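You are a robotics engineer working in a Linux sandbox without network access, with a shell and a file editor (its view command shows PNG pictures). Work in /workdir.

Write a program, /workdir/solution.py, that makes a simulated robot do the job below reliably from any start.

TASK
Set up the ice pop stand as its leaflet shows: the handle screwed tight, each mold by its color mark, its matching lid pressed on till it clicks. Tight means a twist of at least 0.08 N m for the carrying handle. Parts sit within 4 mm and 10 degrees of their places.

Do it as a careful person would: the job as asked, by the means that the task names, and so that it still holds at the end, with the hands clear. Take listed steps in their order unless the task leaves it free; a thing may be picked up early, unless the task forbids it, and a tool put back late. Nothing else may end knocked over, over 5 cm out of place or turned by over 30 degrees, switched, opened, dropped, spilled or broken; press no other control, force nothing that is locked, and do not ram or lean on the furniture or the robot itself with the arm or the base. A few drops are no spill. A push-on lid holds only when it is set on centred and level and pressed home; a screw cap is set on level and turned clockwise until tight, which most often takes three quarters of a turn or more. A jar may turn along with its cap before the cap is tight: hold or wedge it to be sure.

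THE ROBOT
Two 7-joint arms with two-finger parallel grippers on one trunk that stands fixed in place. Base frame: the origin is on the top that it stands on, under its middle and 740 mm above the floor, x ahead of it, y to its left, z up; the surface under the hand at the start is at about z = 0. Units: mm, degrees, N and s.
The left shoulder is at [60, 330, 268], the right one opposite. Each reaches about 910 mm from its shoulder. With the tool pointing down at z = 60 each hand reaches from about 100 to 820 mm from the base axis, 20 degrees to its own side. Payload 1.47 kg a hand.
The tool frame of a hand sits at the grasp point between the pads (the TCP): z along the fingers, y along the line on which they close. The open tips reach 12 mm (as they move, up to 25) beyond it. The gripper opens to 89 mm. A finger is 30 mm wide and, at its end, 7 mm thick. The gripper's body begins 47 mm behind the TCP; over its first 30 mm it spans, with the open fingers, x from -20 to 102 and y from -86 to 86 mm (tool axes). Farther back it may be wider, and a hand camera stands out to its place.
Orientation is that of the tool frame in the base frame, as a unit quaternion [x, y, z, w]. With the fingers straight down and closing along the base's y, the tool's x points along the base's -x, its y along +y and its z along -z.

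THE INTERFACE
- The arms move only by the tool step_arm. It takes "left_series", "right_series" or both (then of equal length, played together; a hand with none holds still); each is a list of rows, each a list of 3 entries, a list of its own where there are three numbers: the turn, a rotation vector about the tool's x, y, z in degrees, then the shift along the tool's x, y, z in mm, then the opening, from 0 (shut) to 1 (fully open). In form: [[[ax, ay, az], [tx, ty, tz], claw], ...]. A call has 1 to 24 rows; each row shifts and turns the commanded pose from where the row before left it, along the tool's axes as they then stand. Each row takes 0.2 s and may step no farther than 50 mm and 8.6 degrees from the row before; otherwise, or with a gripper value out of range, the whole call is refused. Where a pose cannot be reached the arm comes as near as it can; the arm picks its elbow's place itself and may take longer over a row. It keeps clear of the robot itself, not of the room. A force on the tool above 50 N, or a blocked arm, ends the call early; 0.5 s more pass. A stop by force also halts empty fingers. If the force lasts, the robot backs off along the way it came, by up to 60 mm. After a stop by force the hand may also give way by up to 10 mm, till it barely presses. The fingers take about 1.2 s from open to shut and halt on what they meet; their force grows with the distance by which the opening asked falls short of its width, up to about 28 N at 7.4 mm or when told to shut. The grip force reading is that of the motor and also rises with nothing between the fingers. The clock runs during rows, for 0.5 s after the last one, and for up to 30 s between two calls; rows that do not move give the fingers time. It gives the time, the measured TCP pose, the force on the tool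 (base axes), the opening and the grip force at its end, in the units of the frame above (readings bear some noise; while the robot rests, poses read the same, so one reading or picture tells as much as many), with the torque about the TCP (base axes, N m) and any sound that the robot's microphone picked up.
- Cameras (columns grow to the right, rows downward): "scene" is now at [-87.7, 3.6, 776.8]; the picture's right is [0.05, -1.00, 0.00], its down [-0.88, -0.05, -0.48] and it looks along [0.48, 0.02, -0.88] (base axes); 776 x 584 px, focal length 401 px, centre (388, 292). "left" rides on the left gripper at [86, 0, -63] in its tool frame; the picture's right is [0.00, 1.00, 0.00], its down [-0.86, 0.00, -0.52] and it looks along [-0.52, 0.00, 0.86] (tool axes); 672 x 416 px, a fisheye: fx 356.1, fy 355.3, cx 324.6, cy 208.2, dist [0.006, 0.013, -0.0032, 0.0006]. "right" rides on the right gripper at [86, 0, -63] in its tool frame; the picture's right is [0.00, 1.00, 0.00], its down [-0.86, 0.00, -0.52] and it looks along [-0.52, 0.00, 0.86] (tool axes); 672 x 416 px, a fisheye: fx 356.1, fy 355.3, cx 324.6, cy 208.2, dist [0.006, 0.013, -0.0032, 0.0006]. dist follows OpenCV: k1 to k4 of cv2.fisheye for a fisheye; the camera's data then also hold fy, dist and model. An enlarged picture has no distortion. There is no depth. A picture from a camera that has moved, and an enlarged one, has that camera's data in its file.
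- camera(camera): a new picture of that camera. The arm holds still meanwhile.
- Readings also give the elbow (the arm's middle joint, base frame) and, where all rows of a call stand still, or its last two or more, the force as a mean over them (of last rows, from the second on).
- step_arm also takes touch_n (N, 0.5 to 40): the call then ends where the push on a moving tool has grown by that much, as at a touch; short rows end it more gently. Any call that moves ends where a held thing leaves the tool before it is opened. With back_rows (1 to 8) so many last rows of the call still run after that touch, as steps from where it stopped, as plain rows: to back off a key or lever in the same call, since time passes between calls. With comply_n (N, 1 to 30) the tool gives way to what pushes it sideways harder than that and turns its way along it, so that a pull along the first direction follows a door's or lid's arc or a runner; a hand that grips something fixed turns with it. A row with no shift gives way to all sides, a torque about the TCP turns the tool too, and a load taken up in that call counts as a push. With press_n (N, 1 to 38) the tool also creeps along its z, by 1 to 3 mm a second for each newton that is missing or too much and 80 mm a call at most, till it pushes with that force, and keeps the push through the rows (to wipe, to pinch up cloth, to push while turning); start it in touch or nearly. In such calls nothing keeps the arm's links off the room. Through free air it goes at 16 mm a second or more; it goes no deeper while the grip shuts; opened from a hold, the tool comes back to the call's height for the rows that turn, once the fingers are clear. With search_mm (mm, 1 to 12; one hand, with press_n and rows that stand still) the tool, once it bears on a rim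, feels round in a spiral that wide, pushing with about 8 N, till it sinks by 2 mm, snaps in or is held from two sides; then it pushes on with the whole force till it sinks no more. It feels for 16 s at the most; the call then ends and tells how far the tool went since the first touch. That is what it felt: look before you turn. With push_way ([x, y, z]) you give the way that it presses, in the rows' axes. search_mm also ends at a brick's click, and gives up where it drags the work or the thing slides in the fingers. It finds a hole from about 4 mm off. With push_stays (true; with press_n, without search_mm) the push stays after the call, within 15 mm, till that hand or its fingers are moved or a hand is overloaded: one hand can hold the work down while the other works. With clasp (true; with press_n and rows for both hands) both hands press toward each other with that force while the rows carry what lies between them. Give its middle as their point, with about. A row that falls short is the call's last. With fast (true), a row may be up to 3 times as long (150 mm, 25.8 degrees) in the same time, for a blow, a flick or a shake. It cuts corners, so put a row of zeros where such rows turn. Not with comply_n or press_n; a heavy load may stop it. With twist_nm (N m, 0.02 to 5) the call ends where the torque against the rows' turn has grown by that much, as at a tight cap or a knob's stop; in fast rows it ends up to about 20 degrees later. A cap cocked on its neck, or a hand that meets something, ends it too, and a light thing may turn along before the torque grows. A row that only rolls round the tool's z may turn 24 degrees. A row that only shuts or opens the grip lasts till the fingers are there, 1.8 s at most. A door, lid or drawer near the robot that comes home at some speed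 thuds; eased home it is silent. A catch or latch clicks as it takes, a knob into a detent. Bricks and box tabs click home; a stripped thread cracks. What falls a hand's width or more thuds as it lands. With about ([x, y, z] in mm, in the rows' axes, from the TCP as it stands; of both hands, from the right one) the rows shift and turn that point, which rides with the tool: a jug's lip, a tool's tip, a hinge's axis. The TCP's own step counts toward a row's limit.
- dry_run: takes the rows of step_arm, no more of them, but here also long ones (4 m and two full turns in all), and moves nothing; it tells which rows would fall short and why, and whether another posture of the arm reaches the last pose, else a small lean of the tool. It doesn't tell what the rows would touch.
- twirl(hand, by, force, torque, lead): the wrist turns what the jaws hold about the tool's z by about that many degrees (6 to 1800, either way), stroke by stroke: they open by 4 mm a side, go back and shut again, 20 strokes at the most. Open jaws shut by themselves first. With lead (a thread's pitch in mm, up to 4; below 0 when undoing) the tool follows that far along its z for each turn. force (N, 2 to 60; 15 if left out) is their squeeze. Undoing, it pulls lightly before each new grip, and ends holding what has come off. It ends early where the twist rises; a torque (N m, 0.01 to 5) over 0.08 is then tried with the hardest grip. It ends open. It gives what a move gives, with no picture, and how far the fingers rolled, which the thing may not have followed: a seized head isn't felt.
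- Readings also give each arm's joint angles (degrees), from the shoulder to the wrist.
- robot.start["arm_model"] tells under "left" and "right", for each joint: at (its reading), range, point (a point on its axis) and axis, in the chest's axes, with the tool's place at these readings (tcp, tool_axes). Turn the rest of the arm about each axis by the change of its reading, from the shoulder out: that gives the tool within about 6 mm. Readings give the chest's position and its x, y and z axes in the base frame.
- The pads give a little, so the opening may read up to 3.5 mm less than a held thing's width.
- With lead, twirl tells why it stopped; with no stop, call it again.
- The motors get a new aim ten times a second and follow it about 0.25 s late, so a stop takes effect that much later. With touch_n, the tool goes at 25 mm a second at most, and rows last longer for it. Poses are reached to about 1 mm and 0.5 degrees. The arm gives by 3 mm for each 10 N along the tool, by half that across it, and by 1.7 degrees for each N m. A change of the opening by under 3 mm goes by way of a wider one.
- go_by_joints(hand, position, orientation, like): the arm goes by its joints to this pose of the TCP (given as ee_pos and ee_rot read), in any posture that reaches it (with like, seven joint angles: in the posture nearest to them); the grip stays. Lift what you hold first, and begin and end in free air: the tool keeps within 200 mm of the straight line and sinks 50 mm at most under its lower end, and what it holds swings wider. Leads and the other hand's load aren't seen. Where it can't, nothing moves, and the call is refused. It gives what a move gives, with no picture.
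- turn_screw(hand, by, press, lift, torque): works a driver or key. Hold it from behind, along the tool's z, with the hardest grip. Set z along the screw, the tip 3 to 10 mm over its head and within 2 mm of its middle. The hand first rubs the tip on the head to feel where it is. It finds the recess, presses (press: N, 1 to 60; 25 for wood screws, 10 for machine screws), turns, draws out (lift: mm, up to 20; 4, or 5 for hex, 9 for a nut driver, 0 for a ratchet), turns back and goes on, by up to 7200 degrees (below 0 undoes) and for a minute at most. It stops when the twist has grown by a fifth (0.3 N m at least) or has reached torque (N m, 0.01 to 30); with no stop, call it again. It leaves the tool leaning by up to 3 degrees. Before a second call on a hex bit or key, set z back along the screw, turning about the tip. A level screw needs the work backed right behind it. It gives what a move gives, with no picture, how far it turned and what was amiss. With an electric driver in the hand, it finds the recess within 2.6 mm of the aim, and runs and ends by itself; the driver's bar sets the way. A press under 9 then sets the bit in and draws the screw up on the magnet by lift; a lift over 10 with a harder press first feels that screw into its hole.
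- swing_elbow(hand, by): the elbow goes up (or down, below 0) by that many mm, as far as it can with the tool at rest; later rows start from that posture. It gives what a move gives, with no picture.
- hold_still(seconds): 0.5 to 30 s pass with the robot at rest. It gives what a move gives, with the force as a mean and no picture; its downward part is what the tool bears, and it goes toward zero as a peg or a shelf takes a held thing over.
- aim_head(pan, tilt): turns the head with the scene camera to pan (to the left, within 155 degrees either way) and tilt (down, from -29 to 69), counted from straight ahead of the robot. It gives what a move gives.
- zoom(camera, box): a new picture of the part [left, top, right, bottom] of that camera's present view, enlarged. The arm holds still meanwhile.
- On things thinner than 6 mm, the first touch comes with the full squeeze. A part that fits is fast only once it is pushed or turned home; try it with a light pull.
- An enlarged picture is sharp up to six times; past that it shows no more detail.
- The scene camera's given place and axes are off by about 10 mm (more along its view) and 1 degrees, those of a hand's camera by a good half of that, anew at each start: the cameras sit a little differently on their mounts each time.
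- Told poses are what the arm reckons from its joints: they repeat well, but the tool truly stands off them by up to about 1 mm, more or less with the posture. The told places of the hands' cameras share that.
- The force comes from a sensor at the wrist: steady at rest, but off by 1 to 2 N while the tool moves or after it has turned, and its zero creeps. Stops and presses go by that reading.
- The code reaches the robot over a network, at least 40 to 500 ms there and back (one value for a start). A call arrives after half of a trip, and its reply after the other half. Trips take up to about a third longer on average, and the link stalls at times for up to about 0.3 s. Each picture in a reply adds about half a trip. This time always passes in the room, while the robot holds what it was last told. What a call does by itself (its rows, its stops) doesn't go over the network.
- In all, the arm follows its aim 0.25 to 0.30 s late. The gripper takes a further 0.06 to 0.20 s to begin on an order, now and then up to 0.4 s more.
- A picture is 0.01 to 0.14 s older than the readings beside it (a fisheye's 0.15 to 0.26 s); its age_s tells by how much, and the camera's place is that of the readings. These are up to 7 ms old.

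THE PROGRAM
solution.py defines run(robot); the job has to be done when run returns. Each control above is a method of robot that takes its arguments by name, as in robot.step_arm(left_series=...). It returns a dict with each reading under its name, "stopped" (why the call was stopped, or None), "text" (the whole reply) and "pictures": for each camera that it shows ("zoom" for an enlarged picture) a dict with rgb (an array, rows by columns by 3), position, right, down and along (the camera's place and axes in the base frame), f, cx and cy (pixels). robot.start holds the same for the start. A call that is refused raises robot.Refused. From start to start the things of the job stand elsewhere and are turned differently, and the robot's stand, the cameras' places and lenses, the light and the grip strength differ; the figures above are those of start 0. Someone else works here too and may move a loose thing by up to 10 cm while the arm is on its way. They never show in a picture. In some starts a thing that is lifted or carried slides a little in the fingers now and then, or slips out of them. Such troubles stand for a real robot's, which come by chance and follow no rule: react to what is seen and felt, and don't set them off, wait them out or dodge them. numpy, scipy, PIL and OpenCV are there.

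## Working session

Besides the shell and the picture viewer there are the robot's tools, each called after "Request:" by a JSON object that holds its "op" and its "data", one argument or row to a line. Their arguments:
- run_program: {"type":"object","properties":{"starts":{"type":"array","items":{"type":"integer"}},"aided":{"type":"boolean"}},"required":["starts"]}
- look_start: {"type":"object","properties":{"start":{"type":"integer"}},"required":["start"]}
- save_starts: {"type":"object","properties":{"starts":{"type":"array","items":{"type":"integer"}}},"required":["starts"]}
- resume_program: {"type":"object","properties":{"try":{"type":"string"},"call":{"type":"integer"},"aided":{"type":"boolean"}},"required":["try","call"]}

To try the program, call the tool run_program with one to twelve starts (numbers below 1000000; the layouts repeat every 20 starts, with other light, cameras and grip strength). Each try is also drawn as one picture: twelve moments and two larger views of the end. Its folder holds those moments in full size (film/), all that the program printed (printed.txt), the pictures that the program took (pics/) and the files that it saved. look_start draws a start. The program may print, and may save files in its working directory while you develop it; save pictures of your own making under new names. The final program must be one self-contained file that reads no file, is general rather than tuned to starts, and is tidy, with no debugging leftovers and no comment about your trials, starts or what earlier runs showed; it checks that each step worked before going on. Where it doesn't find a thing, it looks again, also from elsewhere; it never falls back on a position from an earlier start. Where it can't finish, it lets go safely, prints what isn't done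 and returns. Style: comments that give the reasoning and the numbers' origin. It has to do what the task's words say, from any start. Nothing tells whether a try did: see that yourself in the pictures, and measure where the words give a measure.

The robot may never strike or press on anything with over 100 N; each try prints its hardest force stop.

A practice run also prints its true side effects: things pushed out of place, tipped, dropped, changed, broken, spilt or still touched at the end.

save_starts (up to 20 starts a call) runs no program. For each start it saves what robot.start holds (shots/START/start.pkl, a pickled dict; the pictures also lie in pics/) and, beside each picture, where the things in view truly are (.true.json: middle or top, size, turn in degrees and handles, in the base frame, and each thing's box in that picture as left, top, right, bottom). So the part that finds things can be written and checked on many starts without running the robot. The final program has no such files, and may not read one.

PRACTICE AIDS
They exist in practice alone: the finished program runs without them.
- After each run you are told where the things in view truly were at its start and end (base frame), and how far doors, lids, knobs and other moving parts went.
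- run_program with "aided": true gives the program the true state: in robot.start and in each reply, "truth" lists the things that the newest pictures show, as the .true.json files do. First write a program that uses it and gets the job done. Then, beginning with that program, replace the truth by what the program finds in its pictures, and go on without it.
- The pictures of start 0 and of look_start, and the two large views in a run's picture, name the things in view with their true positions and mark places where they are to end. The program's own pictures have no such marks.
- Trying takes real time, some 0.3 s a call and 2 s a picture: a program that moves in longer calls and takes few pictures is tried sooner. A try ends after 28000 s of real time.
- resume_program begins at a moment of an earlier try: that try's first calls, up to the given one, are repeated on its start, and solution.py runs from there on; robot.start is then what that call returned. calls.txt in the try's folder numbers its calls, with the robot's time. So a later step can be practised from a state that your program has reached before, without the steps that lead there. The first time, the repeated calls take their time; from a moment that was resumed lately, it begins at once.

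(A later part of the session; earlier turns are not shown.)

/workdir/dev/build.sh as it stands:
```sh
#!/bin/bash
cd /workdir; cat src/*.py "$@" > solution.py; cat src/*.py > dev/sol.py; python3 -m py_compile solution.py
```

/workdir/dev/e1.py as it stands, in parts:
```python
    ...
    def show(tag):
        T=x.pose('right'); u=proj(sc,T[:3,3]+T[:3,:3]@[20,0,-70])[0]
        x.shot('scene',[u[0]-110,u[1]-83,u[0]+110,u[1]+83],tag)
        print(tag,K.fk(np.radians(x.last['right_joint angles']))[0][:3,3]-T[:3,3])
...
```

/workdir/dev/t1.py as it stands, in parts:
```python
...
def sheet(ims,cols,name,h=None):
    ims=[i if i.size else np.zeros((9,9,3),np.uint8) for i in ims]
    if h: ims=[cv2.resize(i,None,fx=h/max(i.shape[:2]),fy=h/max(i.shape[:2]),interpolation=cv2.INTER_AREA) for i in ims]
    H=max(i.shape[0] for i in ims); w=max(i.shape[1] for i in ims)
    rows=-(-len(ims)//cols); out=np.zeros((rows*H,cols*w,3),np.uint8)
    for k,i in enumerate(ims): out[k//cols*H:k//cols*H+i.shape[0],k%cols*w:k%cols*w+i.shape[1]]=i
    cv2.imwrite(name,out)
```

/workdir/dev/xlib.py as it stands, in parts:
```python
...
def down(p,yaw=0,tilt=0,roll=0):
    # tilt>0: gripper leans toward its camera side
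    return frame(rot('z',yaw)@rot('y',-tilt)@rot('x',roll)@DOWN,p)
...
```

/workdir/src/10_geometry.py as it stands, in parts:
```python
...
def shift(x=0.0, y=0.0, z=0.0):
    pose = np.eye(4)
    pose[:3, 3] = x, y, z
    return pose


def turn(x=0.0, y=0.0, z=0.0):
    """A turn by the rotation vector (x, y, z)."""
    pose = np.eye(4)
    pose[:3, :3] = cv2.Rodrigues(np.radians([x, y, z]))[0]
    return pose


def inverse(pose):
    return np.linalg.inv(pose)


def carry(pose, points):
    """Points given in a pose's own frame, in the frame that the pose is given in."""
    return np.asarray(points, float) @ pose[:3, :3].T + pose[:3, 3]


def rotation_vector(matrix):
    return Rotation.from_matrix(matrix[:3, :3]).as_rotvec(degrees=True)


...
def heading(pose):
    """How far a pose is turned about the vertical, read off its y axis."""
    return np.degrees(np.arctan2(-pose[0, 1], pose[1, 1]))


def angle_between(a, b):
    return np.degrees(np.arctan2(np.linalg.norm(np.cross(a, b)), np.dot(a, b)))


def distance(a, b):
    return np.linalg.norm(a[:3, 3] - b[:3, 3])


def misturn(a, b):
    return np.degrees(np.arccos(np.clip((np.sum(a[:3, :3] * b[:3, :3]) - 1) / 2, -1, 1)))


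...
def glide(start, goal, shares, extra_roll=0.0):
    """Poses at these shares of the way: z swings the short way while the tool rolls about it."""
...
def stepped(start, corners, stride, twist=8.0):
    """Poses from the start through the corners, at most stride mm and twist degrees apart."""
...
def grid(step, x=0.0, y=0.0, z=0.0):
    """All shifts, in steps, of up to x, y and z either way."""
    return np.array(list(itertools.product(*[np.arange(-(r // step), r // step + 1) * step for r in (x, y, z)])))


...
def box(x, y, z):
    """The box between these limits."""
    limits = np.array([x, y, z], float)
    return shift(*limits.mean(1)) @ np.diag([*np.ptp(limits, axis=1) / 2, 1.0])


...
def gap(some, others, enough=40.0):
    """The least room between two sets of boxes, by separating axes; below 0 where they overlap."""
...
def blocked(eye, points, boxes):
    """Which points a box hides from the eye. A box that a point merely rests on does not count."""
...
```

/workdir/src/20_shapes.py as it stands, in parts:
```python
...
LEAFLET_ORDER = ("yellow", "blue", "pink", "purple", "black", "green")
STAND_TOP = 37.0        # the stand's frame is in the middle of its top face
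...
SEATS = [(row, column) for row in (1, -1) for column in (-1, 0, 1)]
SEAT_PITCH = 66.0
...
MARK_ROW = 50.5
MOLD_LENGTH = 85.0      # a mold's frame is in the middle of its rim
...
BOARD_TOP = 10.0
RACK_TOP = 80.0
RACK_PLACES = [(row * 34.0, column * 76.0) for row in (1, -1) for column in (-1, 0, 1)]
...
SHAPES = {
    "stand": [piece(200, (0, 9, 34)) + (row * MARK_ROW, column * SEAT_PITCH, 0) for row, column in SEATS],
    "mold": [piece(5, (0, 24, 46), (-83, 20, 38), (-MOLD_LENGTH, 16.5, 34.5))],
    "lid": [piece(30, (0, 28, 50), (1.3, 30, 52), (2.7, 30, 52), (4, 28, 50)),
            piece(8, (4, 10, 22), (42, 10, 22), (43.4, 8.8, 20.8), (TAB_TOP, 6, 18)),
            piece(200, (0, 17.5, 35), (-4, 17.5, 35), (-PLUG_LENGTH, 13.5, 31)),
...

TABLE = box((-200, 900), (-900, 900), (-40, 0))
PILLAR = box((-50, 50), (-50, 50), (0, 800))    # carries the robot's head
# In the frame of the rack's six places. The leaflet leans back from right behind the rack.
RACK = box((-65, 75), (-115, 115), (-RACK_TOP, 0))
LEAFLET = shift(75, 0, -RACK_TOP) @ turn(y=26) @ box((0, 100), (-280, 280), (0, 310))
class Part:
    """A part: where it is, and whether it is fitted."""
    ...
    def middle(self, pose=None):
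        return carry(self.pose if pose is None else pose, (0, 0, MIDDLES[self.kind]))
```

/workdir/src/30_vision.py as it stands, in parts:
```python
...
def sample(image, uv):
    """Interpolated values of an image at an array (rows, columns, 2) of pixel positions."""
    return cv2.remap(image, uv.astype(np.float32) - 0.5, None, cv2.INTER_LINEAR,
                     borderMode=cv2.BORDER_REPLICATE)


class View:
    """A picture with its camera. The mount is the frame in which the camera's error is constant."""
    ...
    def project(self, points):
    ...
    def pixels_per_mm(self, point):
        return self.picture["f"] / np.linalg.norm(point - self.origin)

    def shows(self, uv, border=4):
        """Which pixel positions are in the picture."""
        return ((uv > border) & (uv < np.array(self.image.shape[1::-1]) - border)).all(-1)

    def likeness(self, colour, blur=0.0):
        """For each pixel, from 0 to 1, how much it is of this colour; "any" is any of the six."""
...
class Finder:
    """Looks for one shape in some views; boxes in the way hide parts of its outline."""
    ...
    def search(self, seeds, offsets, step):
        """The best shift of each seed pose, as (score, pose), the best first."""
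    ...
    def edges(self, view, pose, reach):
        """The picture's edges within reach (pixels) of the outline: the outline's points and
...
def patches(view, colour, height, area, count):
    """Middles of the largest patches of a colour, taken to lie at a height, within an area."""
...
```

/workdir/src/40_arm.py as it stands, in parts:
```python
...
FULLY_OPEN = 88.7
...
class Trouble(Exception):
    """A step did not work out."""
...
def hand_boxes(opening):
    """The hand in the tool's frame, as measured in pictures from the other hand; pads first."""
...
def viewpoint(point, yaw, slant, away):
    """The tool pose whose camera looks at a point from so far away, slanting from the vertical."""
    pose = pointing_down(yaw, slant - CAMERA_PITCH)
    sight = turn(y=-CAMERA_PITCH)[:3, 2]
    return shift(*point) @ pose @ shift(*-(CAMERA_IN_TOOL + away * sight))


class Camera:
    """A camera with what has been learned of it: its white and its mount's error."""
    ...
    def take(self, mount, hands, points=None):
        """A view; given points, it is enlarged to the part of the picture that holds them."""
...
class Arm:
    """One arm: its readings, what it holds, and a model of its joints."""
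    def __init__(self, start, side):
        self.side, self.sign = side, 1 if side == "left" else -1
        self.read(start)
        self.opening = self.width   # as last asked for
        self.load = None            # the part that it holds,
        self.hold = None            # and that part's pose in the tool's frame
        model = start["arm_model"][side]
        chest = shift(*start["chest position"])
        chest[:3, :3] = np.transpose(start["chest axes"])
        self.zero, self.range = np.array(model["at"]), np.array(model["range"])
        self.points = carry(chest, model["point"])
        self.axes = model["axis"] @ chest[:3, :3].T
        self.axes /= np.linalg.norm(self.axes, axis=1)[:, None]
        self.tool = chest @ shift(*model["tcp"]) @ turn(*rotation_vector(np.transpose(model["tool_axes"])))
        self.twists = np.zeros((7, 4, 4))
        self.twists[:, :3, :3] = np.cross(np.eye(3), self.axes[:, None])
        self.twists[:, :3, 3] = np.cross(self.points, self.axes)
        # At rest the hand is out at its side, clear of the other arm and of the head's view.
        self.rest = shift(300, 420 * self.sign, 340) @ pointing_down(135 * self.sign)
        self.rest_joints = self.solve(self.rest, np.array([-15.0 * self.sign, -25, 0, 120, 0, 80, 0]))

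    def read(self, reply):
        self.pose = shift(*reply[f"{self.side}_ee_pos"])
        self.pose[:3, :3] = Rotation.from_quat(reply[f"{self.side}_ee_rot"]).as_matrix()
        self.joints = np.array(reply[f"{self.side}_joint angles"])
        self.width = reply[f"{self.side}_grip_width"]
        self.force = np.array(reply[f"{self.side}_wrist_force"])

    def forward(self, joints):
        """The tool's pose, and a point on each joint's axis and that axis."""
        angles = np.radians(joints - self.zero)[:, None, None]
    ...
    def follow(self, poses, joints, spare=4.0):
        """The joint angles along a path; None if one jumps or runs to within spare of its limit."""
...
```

```bash
cd /workdir && python3 - <<'EOF'
p='/workdir/src/40_arm.py'; s=open(p).read()
s=s.replace("np.array([-15.0 * self.sign, -25, 0, 120, 0, 80, 0])","np.array([-20.0, -45, 0, 135, 0, 90, -65])")
s=s.replace('''        self.read(start)
        self.opening = self.width   # as last asked for
        self.load = None            # the part that it holds,
        self.hold = None            # and that part's pose in the tool's frame
''','''        self.load = None            # the part that it holds,
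        self.hold = None            # and that part's pose in the tool's frame
        self.read(start)
        self.opening = self.width   # as last asked for
''')
s=s.replace('''_wrist_force"])
''','''_wrist_force"])
        if self.load:
            self.load.pose = self.pose @ self.hold
''')
open(p,'w').write(s)
p='/workdir/src/20_shapes.py'; s=open(p).read()
s=s.replace('''TABLE = box((-200, 900), (-900, 900), (-40, 0))
''','''CLUTTER = box((-200, 900), (-900, 900), (-40, 33))  # the table, and the boards with their rails
''')
open(p,'w').write(s)
EOF
cat > src/50_rig.py <<'EOF'
class Dropped(Trouble):
    """A part has left the fingers."""


class Rig:
    """Both arms and the three cameras, with moves that keep clear of all that is known."""

    def __init__(self, robot):
        self.robot = robot
        self.arms = [Arm(robot.start, side) for side in ("left", "right")]
        self.cameras = {arm.side: Camera(robot, arm.side, robot.start["pictures"][arm.side], arm.pose)
                        for arm in self.arms}
        self.parts = []
        self.fixtures = []
        self.call("aim_head", pan=0.0, tilt=62.0)   # the middle of the work is then mid-picture
        self.cameras["scene"] = Camera(robot, "scene", robot.camera(camera="scene")["pictures"]["scene"], np.eye(4))

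    def other(self, arm):
        return self.arms[arm is self.arms[0]]

    def call(self, control, **arguments):
        try:
            reply = getattr(self.robot, control)(**arguments)
        except self.robot.Refused as refusal:
            raise Trouble(f"{control} was refused: {refusal}") from None
        for arm in self.arms:
            arm.read(reply)
        return reply

    def look(self, arm=None, points=None):
        """A view from a hand's camera or, without an arm, from the head."""
        hands = [part for each in self.arms for part in each.hand()]
        if arm is None:
            links = [part for each in self.arms for part in each.links(each.joints)]
            return self.cameras["scene"].take(np.eye(4), hands + links, points)
        return self.cameras[arm.side].take(arm.pose, arm.hand()[:6] + self.other(arm).hand(), points)

    # -- Keeping clear

    def things(self, but=()):
        """Boxes round the known things."""
        return [PILLAR] + self.fixtures + [solid for part in self.parts if part.pose is not None
                                           and part not in but for solid in part.pose @ part.solid]

    def hand_room(self, poses, opening, but=(), load=None, floor=None):
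        """The least gap between a hand at these poses, with its load's boxes, and the things.

        Given a floor, the fingers may reach down to it; else they too stay above the clutter.
        """
        hand = np.array(poses)[:, None] @ hand_boxes(opening)
        things = self.things(but)
        room = min(gap(hand, things), gap(hand if floor is None else hand[:, 4:], CLUTTER))
        if floor is not None and (hand[..., 2, 3] - np.abs(hand[..., 2, :3]).sum(-1)).min() < floor:
            return -1.0
        if load is not None:
            room = min(room, gap(np.array(poses)[:, None] @ load, things))
        return room

    def arm_room(self, arm, poses, track, other_pose=None, other_joints=None):
        """The least gap between an arm along a path and the other arm, or its links and the things."""
        other = self.other(arm)
        if other_pose is None:
            other_pose, other_joints = other.pose, other.joints
        links = np.array([arm.links(joints) for joints in track])
        hand = np.array(poses)[:, None] @ hand_boxes(arm.width)
        other_links, other_hand = other.links(other_joints), list(other_pose @ hand_boxes(other.width))
        # The joint model is good to 6 mm, and the robot's elbow strays some more from my guess.
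        return min(gap(links, other_links + other_hand + self.things([arm.load])) - 15,
                   gap(hand, other_links) - 15, gap(hand, other_hand))

    def reach(self, arm, poses):
        """The joint angles along these poses when the arm comes to them from its rest; or None."""
        for extra_roll in (0, 360, -360):
            track = arm.follow(self.leg(arm.rest, poses[0], extra_roll), arm.rest_joints, spare=12.0)
            track = track and arm.follow(poses, track[-1], spare=12.0)
            if track:
                return track
        return None

    @staticmethod
    def leg(start, goal, extra_roll):
        """A straight way in rows of at most 40 mm and 8 degrees."""
        fine = glide(start, goal, (0.05,), extra_roll)[0]
        count = max(1, int(np.ceil(20 * max(distance(start, fine) / 40, misturn(start, fine) / 8))))
        return list(glide(start, goal, np.arange(1, count + 1) / count, extra_roll))

    def route(self, arm, goal, wanted=18.0):
        """Poses that take a hand to a goal in free air: straight, or else up, across and down."""
        load = arm.hold @ arm.load.solid if arm.load else None

        def room(poses):
            return self.hand_room(poses, max(arm.width, arm.opening), [arm.load], load)

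        def raised(pose, height):
            return shift(z=max(0.0, height - pose[2, 3])) @ pose

        wanted = min(wanted, room([arm.pose]) - 1, room([goal]) - 1)
        aside = np.array([340.0, 240 * arm.sign, 340])
        best = -np.inf, None
        for height, turn_aside in ((0, None), (220, None), (280, None), (350, None), (300, 0), (300, 1)):
            first, last = raised(arm.pose, height), raised(goal, height)
            for extra_roll in (0, 360, -360):
                if turn_aside is None:
                    across = self.leg(first, last, extra_roll)
                else:   # All turning is done before or after a stop out at the arm's own side.
                    via = (first, last)[turn_aside].copy()
                    via[:3, 3] = aside
                    across = (self.leg(first, via, extra_roll * turn_aside)
                              + self.leg(via, last, extra_roll * (1 - turn_aside)))
                poses = (stepped(arm.pose, [first], 30) if distance(arm.pose, first) else []) + across
                poses += stepped(last, [goal], 30) if distance(last, goal) else []
                track = arm.follow(poses, arm.joints, spare=8.0)
                if track:
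                    spare = min(room(stepped(arm.pose, poses, 15, 5)) - wanted, self.arm_room(arm, poses, track) - 3)
                    if spare >= 0:
                        return poses
                    best = max(best, (spare, poses), key=lambda item: item[0])
                    break
        if best[0] < min(0.0, 5 - wanted):
            raise Trouble(f"the {arm.side} arm has no clear way")
        return best[1]

    # -- Moving

    def play(self, arm, poses, **options):
        """Play poses as rows, and a still one so that a picture finds the arm at rest.

        Gives the last reply; only a touch that was asked for may end the rows early.
        """
        poses = list(poses) + ([] if options else [poses[-1]])
        for begin in range(0, len(poses), 24):
            rows, before = [], arm.pose
            for pose in poses[begin:begin + 24]:
                step = inverse(before) @ pose
                turning = rotation_vector(step)
                turning *= min(1.0, 8.55 / (np.linalg.norm(turning) + 1e-9))
                rows.append([turning.tolist(), step[:3, 3].tolist(), min(1.0, arm.opening / FULLY_OPEN)])
                before = before @ shift(*step[:3, 3]) @ turn(*turning)
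            reply = self.call("step_arm", **{f"{arm.side}_series": rows}, **options)
            self.check_load(arm)
            if options and reply["stopped"]:
                break
            if not options and (distance(arm.pose, before) > 6 or misturn(arm.pose, before) > 4):
                raise Trouble(f"the {arm.side} arm fell short: {reply['stopped']}")
        return reply

    def check_load(self, arm):
        if arm.load and arm.width < 1.5:
            part, arm.load = arm.load, None
            part.pose = None
            raise Dropped(f"the {part.name} slipped out of the {arm.side} hand")

    def move(self, arm, *corners, stride=20.0):
        """Straight from corner to corner."""
        self.play(arm, stepped(arm.pose, corners, stride))

    def feel(self, arm, goal, force=6.0, stride=5.0):
        """Slowly straight toward a goal; tells whether a touch ended the move."""
        return bool(self.play(arm, stepped(arm.pose, [goal], stride), touch_n=force)["stopped"])

    def travel(self, arm, goal):
        self.play(arm, self.route(arm, goal))

    def grip(self, arm, opening):
        arm.opening = opening
        self.call("step_arm", **{f"{arm.side}_series": [[[0, 0, 0], [0, 0, 0], min(1.0, opening / FULLY_OPEN)]]})

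    def retire(self, arm):
        """Take an arm to its rest, and its elbow back up if it has wandered."""
        if distance(arm.pose, arm.rest) > 10:
            self.travel(arm, arm.rest)
        if np.abs(arm.joints - arm.rest_joints).max() > 20 and not arm.load:
            self.call("go_by_joints", hand=arm.side, position=arm.rest[:3, 3].tolist(), like=arm.rest_joints.tolist(),
                      orientation=Rotation.from_matrix(arm.rest[:3, :3]).as_quat().tolist())


EOF
cat > src/60_survey.py <<'EOF'
# ---------------------------------------------------------------------------
# Finding things
# ---------------------------------------------------------------------------

WORK_AREA = (90.0, 600.0), (-440.0, 440.0)
SURE = 0.6      # support of a fit that is believed: wrong ones mostly get under 0.4


def lying(part, middle, yaw, floor):
    """A mold on its flat side with its middle over a point; its taper tips it by 1.4 degrees."""
    return shift(*middle[:2], floor + 11) @ turn(z=yaw) @ turn(y=-88.6) @ shift(z=MOLD_LENGTH / 2)


def corners_of(part, margin):
    """Points round a part, to enlarge a picture to."""
    cube = grid(1, 1, 1, 1)
    points = np.concatenate([carry(solid, cube) for solid in part.pose @ part.solid])
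    return (points[:, None] + margin * cube).reshape(-1, 3)


class Survey(Rig):
    """Knows where the parts are."""

    def __init__(self, robot):
        super().__init__(robot)
        self.stand, self.handle = Part("stand", "any"), Part("handle", None)
        self.molds = {colour: Part("mold", colour) for colour in LEAFLET_ORDER}
        self.lids = {colour: Part("lid", colour) for colour in LEAFLET_ORDER}
        self.parts = [self.stand, self.handle, *self.molds.values(), *self.lids.values()]
        self.seats = {}     # each colour's row and column in the stand

    def finder(self, part, views):
        return Finder(views, part.shape, part.colour, self.things([part]))

    def overview(self):
        """The work area as the head sees it."""
        return self.look(None, np.array(list(itertools.product(*WORK_AREA, (0, 100)))))

    def survey(self):
        for arm in self.arms:
            self.grip(arm, FULLY_OPEN)
        for arm in sorted(self.arms, key=lambda arm: -arm.sign * arm.pose[1, 3]):
            self.retire(arm)
        scene = self.overview()
        self.stand.pose = self.find_stand(scene)
        self.find_rack([scene])
        views = [view for arm in self.arms for view in self.calibrate_hand(arm)]
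        scene = self.overview()
        self.calibrate_head(scene)
        self.read_marks(views)
        self.find_rack(views + [scene])
        for mold in self.molds.values():
            self.find_mold(mold, scene)
        self.find_handle(scene, views)

    def find_stand(self, view):
        marks = Finder([view], SHAPES["stand"], "any")
        seeds = [shift(*spot) @ turn(z=yaw) for spot in grid(60, 120, 180) + (270, 0, STAND_TOP)
                 for yaw in range(-90, 90, 9)]
        found = marks.search(seeds, grid(6, 30, 30), 6)[:4]
        seeds = [pose @ turn(z=yaw) for _, pose in found for yaw in (-6, -3, 0, 3, 6)]
        support, pose = marks.best(seeds, grid(2, 6, 6), 2, (5, 5, 20, 0.1, 0.1, 3))
        if support < SURE:
            raise Trouble("the stand was not found")
        # The scale tells the head's error, not the stand's height: back along the line of sight.
        sight = pose[:3, 3] - view.origin
        return shift(*(view.origin + sight * (STAND_TOP - view.origin[2]) / sight[2])) @ turn(z=heading(pose))

    def sighting(self, view, radius):
        """The stand as one view shows it whose camera may be off: (support, pose)."""
        seeds = [self.stand.pose @ turn(z=yaw) for yaw in (-3, 0, 3)]
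        return self.finder(self.stand, [view]).best(seeds, grid(3, radius, radius), 3, (10, 10, 15, 1.5, 1.5, 2))

    def calibrate_hand(self, arm):
        """Look at the marks from near and far and from three sides to learn the mount's error."""
        views, sightings = [], []
        for yaw, slant, away in ((180, 30, 290), (90, 35, 260), (0, 5, 270), (0, 31, 165)):
            goal = viewpoint(self.stand.pose[:3, 3], yaw * arm.sign, slant, away)
            if self.hand_room([goal], arm.width) > 20 and self.reach(arm, [goal]):
                self.travel(arm, goal)
                view = self.look(arm)
                support, pose = self.sighting(view, 42)
                if support > SURE:
                    views.append(view)
                    sightings.append(pose)
        self.retire(arm)
        if len(views) < 3:
            raise Trouble(f"the {arm.side} camera did not find the stand")
        # The second hand is tied to the first one's result, so that the two agree.
        spread = (30, 30, 0.3, 3) if arm is self.arms[0] else (0.7, 0.7, 0.3, 0.3)
        self.cameras[arm.side].error, self.stand.pose, slack = calibrate(views, sightings, self.stand.pose, spread)
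        if slack > 2.5:
            raise Trouble("the stand moved while it was looked at")
        return views

    def calibrate_head(self, view):
        support, pose = self.sighting(view, 42)
        if support < SURE:
            raise Trouble("the head did not find the stand")
        self.cameras["scene"].error = calibrate([view], [pose], self.stand.pose, (0.3, 0.3, 0.3, 0.2))[0]

    def read_marks(self, views):
        """Give each colour the seat whose mark shows it best."""
        score = np.zeros((6, 6))
        for view in views:
            for seat, (row, column) in enumerate(SEATS):
                points = carry(self.stand.pose, grid(2, 2, 12) + (row * MARK_ROW, column * SEAT_PITCH, 0))
                uv = view.project(points)[None]
                seen = view.shows(uv) & ~blocked(view.origin, points, self.things([self.stand]) + view.hands)
                score[:, seat] += [np.mean(sample(view.likeness(colour), uv) * seen) for colour in LEAFLET_ORDER]
        seats = linear_sum_assignment(-score)[1]
        if score[range(6), seats].min() < 1.0:
            raise Trouble("the stand's marks could not be read")
        self.seats = {colour: SEATS[seat] for colour, seat in zip(LEAFLET_ORDER, seats)}

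    def find_rack(self, views):
        """Find the rack by the six lids' plates, and then each lid in it."""
        self.fixtures = []
        plates = Finder(views[-1:], [SHAPES["lid"][0] + (x, y, 0) for x, y in RACK_PLACES], "any")
        seeds = [shift(*spot) @ turn(z=yaw) for spot in grid(60, 120, 120) + (400, 0, RACK_TOP) for yaw in (-8, 0, 8)]
        rack = plates.best(seeds, grid(4, 32, 32), 4, (5, 5, 0.1, 0.1, 0.1, 4))[1]
        self.fixtures = [rack @ RACK, rack @ LEAFLET]
        places = [rack @ shift(x, y) for x, y in RACK_PLACES]
        for lid in self.lids.values():
            lid.pose = None
        for lid in self.lids.values():
            support, pose = self.finder(lid, views).best(places, grid(2, 6, 6), 2, (4, 4, 0.5, 0.5, 0.5, 4), tries=1)
            lid.pose = pose if support > 0.4 else None

    def find_mold(self, mold, view):
        """Look for a mold that lies flat on a board or on the table."""
        spots = patches(view, mold.colour, BOARD_TOP + 20, WORK_AREA, 6)
        seeds = [lying(mold, spot, yaw, BOARD_TOP) for spot in spots for yaw in range(0, 360, 12)]
        mold.pose = None
        if seeds:
            finder = self.finder(mold, [view])
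            seeds = [pose for _, pose in finder.search(seeds, grid(4, 28, 28), 4)[:4]]
            support, pose = finder.best(seeds, grid(2, 4, 4), 2, (5, 5, 0.5, 0.5, 0.5, 6), tries=4)
            mold.pose = pose if support > SURE else None

    def find_handle(self, scene, views):
        """Look for the handle standing on its socket."""
        self.handle.pose = None
        seeds = [shift(*spot) for spot in grid(50, 200, 400) + (350, 0, BOARD_TOP)]
        seeds = [pose for _, pose in self.finder(self.handle, [scene]).search(seeds, grid(2.5, 25, 25), 2.5)[:8]]
        support, pose = self.finder(self.handle, views + [scene]).best(
            seeds, grid(2, 8, 8), 2, (4, 4, 2, 0.1, 0.1, 0.1), tries=3)
        self.handle.pose = pose if support > 0.4 else None


EOF
cat > dev/spy.py <<'EOF'


# ---- dev wrapper -----------------------------------------------------------
import pickle, time, functools, traceback
np.set_printoptions(precision=1, suppress=True, linewidth=220)
SPY = dict(views=[], truth=None, t=0, calls=0, n=0)
def _truth_update(tr):
    if not tr: return
    old = SPY.setdefault('tr', [])
    SPY['truth'] = tr
def _wrap(cls, name, after=None, before=None):
    f = getattr(cls, name)
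    @functools.wraps(f)
    def g(*a, **k):
        if before: before(*a, **k)
        r = f(*a, **k)
        if after: after(r, *a, **k)
        return r
    setattr(cls, name, g)
class SpyRobot:
    def __init__(s, robot):
        s._r = robot; s.start = robot.start; s.Refused = robot.Refused; _truth_update(robot.start.get('truth'))
    def __getattr__(s, name):
        f = getattr(s._r, name)
        def g(**k):
            SPY['calls'] += 1
            r = f(**k); SPY['t'] = r.get('t', SPY['t'])
            if r.get('pictures'): _truth_update(r.get('truth'))
            extra = [l for l in r['text'].split('\n') if not any(l.startswith(p) for p in ('t:', 'left_', 'right_', 'chest', 'head pan', 'left joints', 'right joints', 'stopped'))] if name not in ('camera', 'zoom') else []
            if r['stopped'] or extra:
                h = k.get('hand') or ('left' if 'left_series' in k else 'right')
                print(f"   [{SPY['calls']} t{SPY['t']:.0f}] {name} {h} {np.array(r[h+'_ee_pos'])} F{np.array(r[h+'_wrist_force'])} w{r[h+'_grip_width']} {(r['stopped'] or '')[:110]} {' | '.join(extra)[:200]}")
            return r
        return g
def _after_take(view, cam, *a, **k):
    view.index = len(SPY['views']); view.cam = cam.name; view.truth = SPY['truth']
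    p = {k: v for k, v in view.picture.items() if k != 'rgb'}
    SPY['views'].append(dict(p=p, jpg=cv2.imencode('.jpg', view.picture['rgb'], [1, 97, cv2.IMWRITE_JPEG_SAMPLING_FACTOR, cv2.IMWRITE_JPEG_SAMPLING_FACTOR_444])[1], cam=cam.name, mount=view.mount, white=cam.white, error=cam.error, hands=view.hands, truth=SPY['truth'], call=SPY['calls']))
_wrap(Camera, 'take', _after_take)
def _kind(shape):
    return next((k for k, v in SHAPES.items() if v is shape), 'rack')
def _vs_truth(kind, pose, truth):
    names = dict(stand='pop stand', mold='pop mold', lid='stick lid', handle='carrying handle')
    if not truth or kind not in names: return ''
    c = carry(pose, (0, 0, dict(stand=-12.5, mold=-42.5, lid=-9, handle=71.5)[kind]))
    ts = [t for t in truth if t['name'] == names[kind]]
    if not ts: return ''
    t = min(ts, key=lambda t: np.linalg.norm(c - t['centre']))
    return f"err{c - t['centre']} tilt {angle_between(pose[:3, 2], (0, 0, 1)):.0f}/{t['tilt']}"
DEPTH = [0]
def _log_fit(name):
    f = getattr(Finder, name)
    def g(self, *a, **k):
        DEPTH[0] += 1; t0 = time.process_time()
        try: r = f(self, *a, **k)
        finally: DEPTH[0] -= 1
        if not DEPTH[0]:
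            kind = _kind(self.shape); v = self.views[-1]
            SPY.setdefault('fits', []).append(dict(kind=kind, colour=self.colour, views=[x.index for x in self.views], pose=r[1], support=r[0], way=self.in_the_way, args=a, kw=k, fn=name, origins=[(x.origin, x.axes) for x in self.views]))
            print(f"   fit{len(SPY['fits'])-1} {kind} {self.colour} v{v.index}({v.cam[0]}{len(self.views)}) s{r[0]:.2f} {r[1][:3, 3]} h{heading(r[1]):.0f} {_vs_truth(kind, r[1], v.truth)} {time.process_time()-t0:.1f}s")
        return r
    setattr(Finder, name, g)
_log_fit('fit'); _log_fit('best')
def trace(cls, *names):
    for name in names:
        def before(self, *a, _n=name, **k):
            print(f"[{SPY['calls']} t{SPY['t']:.0f}] {_n}", *[getattr(x, 'side', None) or getattr(x, 'name', '') for x in a])
        if hasattr(cls, name): _wrap(cls, name, before=before)
_cal = calibrate
def calibrate(*a):
    r = _cal(*a); print('   calibrate', r[0][:3], (r[0][3:]).round(2).tolist(), r[1][:3, 3], f'h{heading(r[1]):.1f} slack {r[2]:.1f}'); return r
def spied(f):
    def run(robot):
        t0 = time.time()
        try: f(SpyRobot(robot))
        except Exception: traceback.print_exc(file=__import__('sys').stdout)
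        finally:
            pickle.dump(dict(views=SPY['views'], fits=SPY.get('fits')), open('spy.pkl', 'wb'))
            print(f"END calls {SPY['calls']} views {len(SPY['views'])} t {SPY['t']:.0f} cpu {time.process_time():.0f} real {time.time()-t0:.0f}")
    return run
EOF
cat > dev/e7.py <<'EOF'
@spied
def run(robot):
    s = Survey(robot); s.survey()
    print(s.seats, [p.name for p in s.parts if p.pose is None])
    a = s.arms[0]; print(a.joints, a.rest_joints)
    s.travel(a, viewpoint([0, 0, 120], 120, 75, 330)); s.look(a)
EOF
cat > dev/show.py <<'EOF'
# show.py RUN f12 f13 v3 ... : overlays of fits / plain views
from t1 import *
import glob
def load(run):
    return pickle.load(open(glob.glob(f'/workdir/runs/{run}*/spy.pkl')[0],'rb'))
def view(D,i):
    d=D['views'][i]; v=View(dict(d['p'],rgb=cv2.imdecode(d['jpg'],1)),d['mount'],d['white'],d['error'],d['hands']); v.truth=d['truth']; v.index=i; v.cam=d['cam']; return v
def finder(D,k):
    f=D['fits'][k]; V=[view(D,i) for i in f['views']]
    for v,(o,a) in zip(V,f['origins']): v.origin,v.axes=o,a
    shape=SHAPES.get(f['kind']) or [SHAPES['lid'][0]+(x,y,0) for x,y in RACK_PLACES]
    return f,Finder(V,shape,f['colour'],f['way'])
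def bgr(v): return (np.clip(v.picture['rgb']/v.picture['rgb'].mean()*.45,0,1)**.8*255).astype(np.uint8)[:,:,::-1].copy()
def overlay(F,v,pose,m=30,size=420):
    uv=v.project(carry(pose,np.concatenate(F.shape))); H,W=v.image.shape[:2]
    a=np.clip(uv.min(0)-m,0,[W-20,H-20]).astype(int); b=np.clip(uv.max(0)+m,a+20,[W,H]).astype(int)
    s=size/max(b-a); im=cv2.resize(bgr(v)[a[1]:b[1],a[0]:b[0]],None,fx=s,fy=s,interpolation=cv2.INTER_CUBIC)
    pts,n,f,c=F.edges(v,pose,max(2,.6*v.pixels_per_mm(pose[:3,3])))
    for u,ok in zip(v.project(pts),c>.3): cv2.circle(im,tuple(np.round(((u-a)*s-.5)*8).astype(int)),7,(0,255,0) if ok else (0,0,255),-1,cv2.LINE_AA,3)
    return im
if __name__=='__main__':
    D=load(sys.argv[1]); ims=[]; size=420
    for a in sys.argv[2:]:
        if a[0]=='s': size=int(a[1:]); continue
        if a[0]=='v':
            im=bgr(view(D,int(a[1:]))); s=size/max(im.shape); out=[cv2.resize(im,None,fx=s,fy=s,interpolation=cv2.INTER_AREA)]
        else:
            f,F=finder(D,int(a[1:])); out=[overlay(F,v,f['pose'],size=size) for v in (F.views[-2:] if a[0]=='f' else F.views)]
        for im in out: cv2.putText(im,a,(2,14),0,.5,(0,255,255)); ims.append(im)
    sheet(ims,min(len(ims),max(1,1700//size)),'/workdir/pics/a.png')
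EOF
bash dev/build.sh dev/spy.py dev/e7.py
```

```text
(no output)
```

Request:
{"op": "run_program", "data": {
  "starts": [6],
  "aided": true
}}

```text
start 6: the program ran to its end; ended at 57 s after 29 calls; force stops 0; side effects: none; picture: runs/010_start6/film.png
truly, at the start (base frame, mm): pop stand middle [303.0, -7.0, 25.0], turned -90.0 degrees; pop mold middle [267.0, 203.0, 21.0], turned -93.0 degrees; pop mold middle [391.0, 195.0, 21.0], turned -93.0 degrees; pop mold middle [332.0, 285.0, 21.0], turned -93.0 degrees; pop mold middle [446.0, 278.0, 21.0], turned -93.0 degrees; pop mold middle [286.0, -170.0, 21.0], turned -90.0 degrees; pop mold middle [371.0, -256.0, 21.0], turned -90.0 degrees; stick lid middle [410.0, 83.0, 71.0], turned -90.0 degrees; stick lid middle [410.0, 7.0, 71.0], turned -90.0 degrees; stick lid middle [410.0, -69.0, 71.0], turned -90.0 degrees; stick lid middle [478.0, 83.0, 71.0], turned -90.0 degrees; stick lid middle [478.0, 7.0, 71.0], turned -90.0 degrees; stick lid middle [478.0, -69.0, 71.0], turned -90.0 degrees; carrying handle middle [466.0, -192.0, 82.0], turned 16.0 degrees; lid rack middle [449.0, 7.0, 40.0], turned -90.0 degrees; ice pop leaflet middle [620.0, -7.0, 133.0], turned -90.0 degrees
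truly, at the end (base frame, mm): pop stand middle [303.0, -7.0, 25.0], turned -90.0 degrees; pop mold middle [267.0, 203.0, 21.0], turned -93.0 degrees; pop mold middle [391.0, 195.0, 21.0], turned -93.0 degrees; pop mold middle [332.0, 285.0, 21.0], turned -93.0 degrees; pop mold middle [446.0, 278.0, 21.0], turned -93.0 degrees; pop mold middle [286.0, -170.0, 21.0], turned -90.0 degrees; pop mold middle [371.0, -256.0, 21.0], turned -90.0 degrees; stick lid middle [410.0, 83.0, 71.0], turned -90.0 degrees; stick lid middle [410.0, 7.0, 71.0], turned -90.0 degrees; stick lid middle [410.0, -69.0, 71.0], turned -90.0 degrees; stick lid middle [478.0, 83.0, 71.0], turned -90.0 degrees; stick lid middle [478.0, 7.0, 71.0], turned -90.0 degrees; stick lid middle [478.0, -69.0, 71.0], turned -90.0 degrees; carrying handle middle [466.0, -192.0, 82.0], turned 16.0 degrees; mold board middle [356.0, 240.0, 16.0], turned -93.0 degrees; handle board middle [374.0, -213.0, 16.0], turned -90.0 degrees
   fit0 stand any v0(s1) s0.91 [290.6  15.5  46.3] h0 err[-12.4  22.5   8.8] tilt 0/0 0.1s
   fit1 rack any v0(s1) s0.78 [440.   29.7  80. ] h-1  0.6s
   fit2 lid yellow v0(s1) s0.00 [467.2 -52.7  80. ] h-1 err[-10.8  16.3   0. ] tilt 0/0 0.0s
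   fit3 lid blue v0(s1) s0.00 [467.2 -52.7  80. ] h-1 err[-10.8  16.3   0. ] tilt 0/0 0.0s
   fit4 lid pink v0(s1) s0.00 [467.2 -52.7  80. ] h-1 err[-10.8  16.3   0. ] tilt 0/0 0.0s
   fit5 lid purple v0(s1) s0.00 [467.2 -52.7  80. ] h-1 err[-10.8  16.3   0. ] tilt 0/0 0.0s
   fit6 lid black v0(s1) s0.00 [467.2 -52.7  80. ] h-1 err[-10.8  16.3   0. ] tilt 0/0 0.0s
   fit7 lid green v0(s1) s0.00 [467.2 -52.7  80. ] h-1 err[-10.8  16.3   0. ] tilt 0/0 0.0s
   fit8 stand any v1(l1) s0.66 [305.5  -7.9  42.8] h-0 err[ 2.5 -1.   5.3] tilt 0/0 0.1s
   fit9 stand any v2(l1) s0.96 [301.3  -9.2  43. ] h-0 err[-1.8 -2.2  5.5] tilt 0/0 0.1s
   fit10 stand any v3(l1) s0.81 [302.2  -5.4  43.6] h-0 err[-0.8  1.6  6.1] tilt 0/0 0.2s
   fit11 stand any v4(l1) s0.96 [300.3  -5.9  43.2] h-0 err[-2.7  1.2  5.7] tilt 0/0 0.2s
   calibrate [-2.3  0.3  6.3] [0.44, -0.14, -0.09] [302.7  -6.4  37.1] h-0.2 slack 0.4
   fit12 stand any v5(r1) s0.78 [312.4  -8.9  44.5] h-0 err[ 9.4 -1.9  7. ] tilt 0/0 0.1s
   fit13 stand any v6(r1) s0.95 [304.6   2.1  43.3] h-0 err[1.6 9.2 5.8] tilt 0/0 0.2s
   fit14 stand any v7(r1) s0.93 [297.2  -5.3  47.4] h-0 err[-5.8  1.7  9.9] tilt 0/0 0.2s
   fit15 stand any v8(r1) s0.98 [294.7  -5.7  44.4] h-0 err[-8.4  1.3  6.9] tilt 0/0 0.2s
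   calibrate [-8.  -1.4  7.6] [0.06, -0.29, 0.02] [302.9  -7.1  37.2] h-0.2 slack 0.5
   fit16 stand any v9(s1) s0.00 [260.9 -49.1  37.2] h-3 err[-42.1 -42.1  -0.3] tilt 0/0 0.0s
Traceback (most recent call last):
  File "solution.py", line 1035, in run
    try: f(SpyRobot(robot))
         ~^^^^^^^^^^^^^^^^^
  File "solution.py", line 1043, in run
    s = Survey(robot); s.survey()
                       ~~~~~~~~^^
  File "solution.py", line 859, in survey
    self.calibrate_head(scene)
    ~~~~~~~~~~~~~~~~~~~^^^^^^^
  File "solution.py", line 909, in calibrate_head
    raise Trouble("the head did not find the stand")
<run_path>.Trouble: the head did not find the stand
END calls 29 views 10 t 57 cpu 6 real 71
```

```bash
cd /workdir && python3 - <<'EOF'
p='/workdir/src/50_rig.py'; s=open(p).read()
s=s.replace("return [PILLAR] + self.fixtures + [solid for part in self.parts if part.pose is not None\n                                           and part not in but for solid in part.pose @ part.solid]","return self.fixtures + [solid for part in self.parts if part.pose is not None and part not in but\n                                for solid in part.pose @ part.solid]")
s=s.replace("things = self.things(but)\n","things = self.things(but) + [PILLAR]\n")
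open(p,'w').write(s)
EOF
cat > dev/e7.py <<'EOF'
@spied
def run(robot):
    s = Survey(robot); s.survey()
    print(s.seats, [p.name for p in s.parts if p.pose is None])
    a = s.arms[0]; print(a.joints, a.rest_joints)
    s.travel(a, viewpoint([0, 0, 60], 150, 60, 400)); s.look(a)
    s.travel(a, viewpoint([0, 0, 200], 125, 80, 400)); s.look(a)
EOF
bash dev/build.sh dev/spy.py dev/e7.py
```

```text
(no output)
```

Request:
{"op": "run_program", "data": {
  "starts": [14],
  "aided": true
}}

```text
start 14: the program ran to its end; ended at 61 s after 30 calls; force stops 0; side effects: none; picture: runs/011_start14/film.png
truly, at the start (base frame, mm): pop stand middle [234.0, 4.0, 25.0], turned -146.0 degrees; pop mold middle [280.0, 190.0, 21.0], turned -89.0 degrees; pop mold middle [405.0, 192.0, 21.0], turned -89.0 degrees; pop mold middle [338.0, 277.0, 21.0], turned -89.0 degrees; pop mold middle [453.0, 279.0, 21.0], turned -89.0 degrees; pop mold middle [286.0, -170.0, 21.0], turned -90.0 degrees; pop mold middle [371.0, -256.0, 21.0], turned -90.0 degrees; stick lid middle [410.0, 83.0, 71.0], turned -90.0 degrees; stick lid middle [410.0, 7.0, 71.0], turned -90.0 degrees; stick lid middle [410.0, -69.0, 71.0], turned -90.0 degrees; stick lid middle [478.0, 83.0, 71.0], turned -90.0 degrees; stick lid middle [478.0, 7.0, 71.0], turned -90.0 degrees; stick lid middle [478.0, -69.0, 71.0], turned -90.0 degrees; carrying handle middle [437.0, -206.0, 82.0], turned -52.0 degrees; lid rack middle [449.0, 7.0, 40.0], turned -90.0 degrees; mold board middle [366.0, 234.0, 16.0], turned -89.0 degrees
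truly, at the end (base frame, mm): pop stand middle [234.0, 4.0, 25.0], turned -146.0 degrees; pop mold middle [280.0, 190.0, 21.0], turned -89.0 degrees; pop mold middle [405.0, 192.0, 21.0], turned -89.0 degrees; pop mold middle [338.0, 277.0, 21.0], turned -89.0 degrees; pop mold middle [453.0, 279.0, 21.0], turned -89.0 degrees; pop mold middle [286.0, -170.0, 21.0], turned -90.0 degrees; pop mold middle [371.0, -256.0, 21.0], turned -90.0 degrees; stick lid middle [410.0, 83.0, 71.0], turned -90.0 degrees; stick lid middle [410.0, 7.0, 71.0], turned -90.0 degrees; stick lid middle [410.0, -69.0, 71.0], turned -90.0 degrees; stick lid middle [478.0, 83.0, 71.0], turned -90.0 degrees; stick lid middle [478.0, 7.0, 71.0], turned -90.0 degrees; stick lid middle [478.0, -69.0, 71.0], turned -90.0 degrees; carrying handle middle [437.0, -206.0, 82.0], turned -52.0 degrees; handle board middle [374.0, -213.0, 16.0], turned -90.0 degrees; lid rack middle [449.0, 7.0, 40.0], turned -90.0 degrees
it14 stand any v7(r1) s0.94 [232.5   5.6  26.7] h-56 err[ -1.5   1.7 -10.8] tilt 0/0 0.2s
   fit15 stand any v8(r1) s0.98 [238.5   5.   27.8] h-56 err[ 4.4  1.1 -9.7] tilt 1/0 0.2s
   calibrate [ 5.2 -0.1 -8.6] [0.54, -0.41, -0.36] [234.    4.   37.1] h-55.5 slack 0.4
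   fit16 stand any v9(s1) s0.93 [234.1   8.9  52.1] h-56 err[ 0.3  4.8 14.6] tilt 1/0 0.2s
   calibrate [  6.   -3.8 -13.5] [-0.33, 0.44, 0.57] [234.    4.   37.1] h-55.6 slack 0.1
   fit17 rack any v9(s1) s0.83 [445.6   7.8  80. ] h0  0.6s
   fit18 lid yellow v9(s8) s0.66 [476.8  84.3  80. ] h-1 err[-1.2  1.3 -0. ] tilt 0/0 0.2s
   fit19 lid blue v9(s8) s0.93 [478.5 -68.2  79.8] h1 err[ 0.5  0.8 -0.2] tilt 0/0 0.3s
   fit20 lid pink v9(s8) s0.73 [409.3   7.8  79.8] h-1 err[-0.7  0.8 -0.2] tilt 0/0 0.3s
   fit21 lid purple v9(s8) s0.90 [477.4   8.2  79.9] h1 err[-0.6  1.2 -0.1] tilt 0/0 0.3s
   fit22 lid black v9(s8) s0.87 [410.  -67.9  79.6] h1 err[ 0.   1.1 -0.4] tilt 0/0 0.3s
   fit23 lid green v9(s8) s0.90 [409.4  83.8  79.6] h0 err[-0.6  0.9 -0.4] tilt 0/0 0.3s
   fit24 mold yellow v9(s1) s0.90 [363.7 192.7  22. ] h1 err[ 1.2  1.5 -0. ] tilt 89/89 0.1s
   fit25 mold blue v9(s1) s0.89 [412.8 280.7  22. ] h1 err[2.3 2.5 0. ] tilt 89/89 0.1s
   fit26 mold pink v9(s1) s0.75 [ 330.6 -256.4   22. ] h-0 err[ 2.1 -0.4  0. ] tilt 89/89 0.1s
   fit27 mold purple v9(s1) s0.96 [237.3 190.1  22. ] h1 err[-0.2  1.2 -0. ] tilt 89/89 0.1s
   fit28 mold black v9(s1) s0.93 [ 244.7 -169.7   22. ] h-0 err[ 1.2 -0.1 -0. ] tilt 89/89 0.1s
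   fit29 mold green v9(s1) s0.88 [296.2 277.6  22. ] h1 err[0.7 1.7 0. ] tilt 89/89 0.1s
   fit30 handle None v9(s8) s0.90 [ 438.  -206.1   10.1] h0 err[ 1.  -0.1 -0.4] tilt 0/0 0.7s
{'yellow': (1, -1), 'blue': (1, 0), 'pink': (1, 1), 'purple': (-1, -1), 'black': (-1, 0), 'green': (-1, 1)} []
[-35.4 -44.2   9.4 134.4   6.5  89.3 -73.9] [-20.1 -43.5  -0.3 134.8  -0.2  88.7 -65.3]
Traceback (most recent call last):
  File "solution.py", line 1035, in run
    try: f(SpyRobot(robot))
         ~^^^^^^^^^^^^^^^^^
  File "solution.py", line 1047, in run
    s.travel(a, viewpoint([0, 0, 200], 125, 80, 400)); s.look(a)
    ~~~~~~~~^^^^^^^^^^^^^^^^^^^^^^^^^^^^^^^^^^^^^^^^^
  File "solution.py", line 796, in travel
    self.play(arm, self.route(arm, goal))
                   ~~~~~~~~~~^^^^^^^^^^^
  File "solution.py", line 754, in route
    raise Trouble(f"the {arm.side} arm has no clear way")
<run_path>.Trouble: the left arm has no clear way
END calls 30 views 11 t 61 cpu 13 real 111
```

```bash
cd /workdir && python3 dev/show.py 011 s800 v10 v9
```

```text
(no output)
```

View /workdir/pics/a.png

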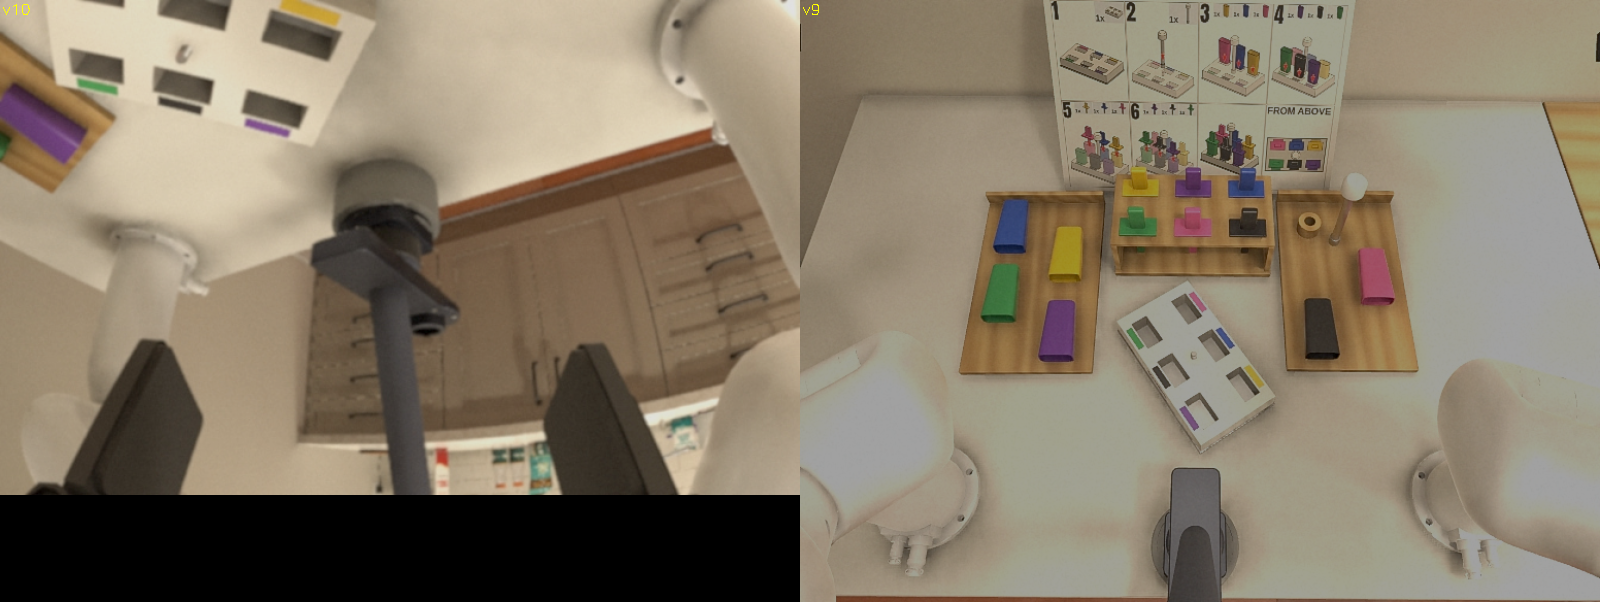

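```bash
cd /workdir && cat > dev/t7.py <<'EOF'
from show import *
D=load('011'); a=view(D,10); b=view(D,9)
def tri(ua,ub):
    r=least_squares(lambda p: np.r_[a.project(p)-np.array(ua)*672/800,b.project(p)-(np.array(ub)-[800,0])*776/800],[30,0,100.]); return r.x,np.abs(r.fun).max()
print(tri((314,262),(1172,469)),tri((372,230),(1220,469)),tri((316,245),(1172,469)),tri((385,288),(1196,526)))
print(a.origin)
im=bgr(a)
for B in [box((-48,48),(-48,48),(0,60)),box((-90,60),(-24,24),(60,130)),box((-30,15),(-20,20),(130,300))]:
    c=grid(2,0,0,0)
    for i in range(3):
        for s,t in itertools.product((1,-1),(1,-1)):
            p=np.zeros((20,3)); p[:,i]=np.linspace(-1,1,20); p[:,(i+1)%3]=s; p[:,(i+2)%3]=t
            cv2.polylines(im,[a.project(carry(B,p)).astype(np.int32)],False,(0,255,0))
cv2.imwrite('pics/a.png',im)
EOF
python3 dev/t7.py
```

```text
(array([ 69.54,  26.35, 103.73]), np.float64(4.943460005770703)) (array([ 72.64, -28.57,  93.44]), np.float64(5.531302994127998)) (array([71.79, 25.54, 90.05]), np.float64(6.038368979509357)) (array([  9.39,  -0.64, 107.39]), np.float64(5.278234188803026))
[ 284.1  -170.17  253.3 ]
```

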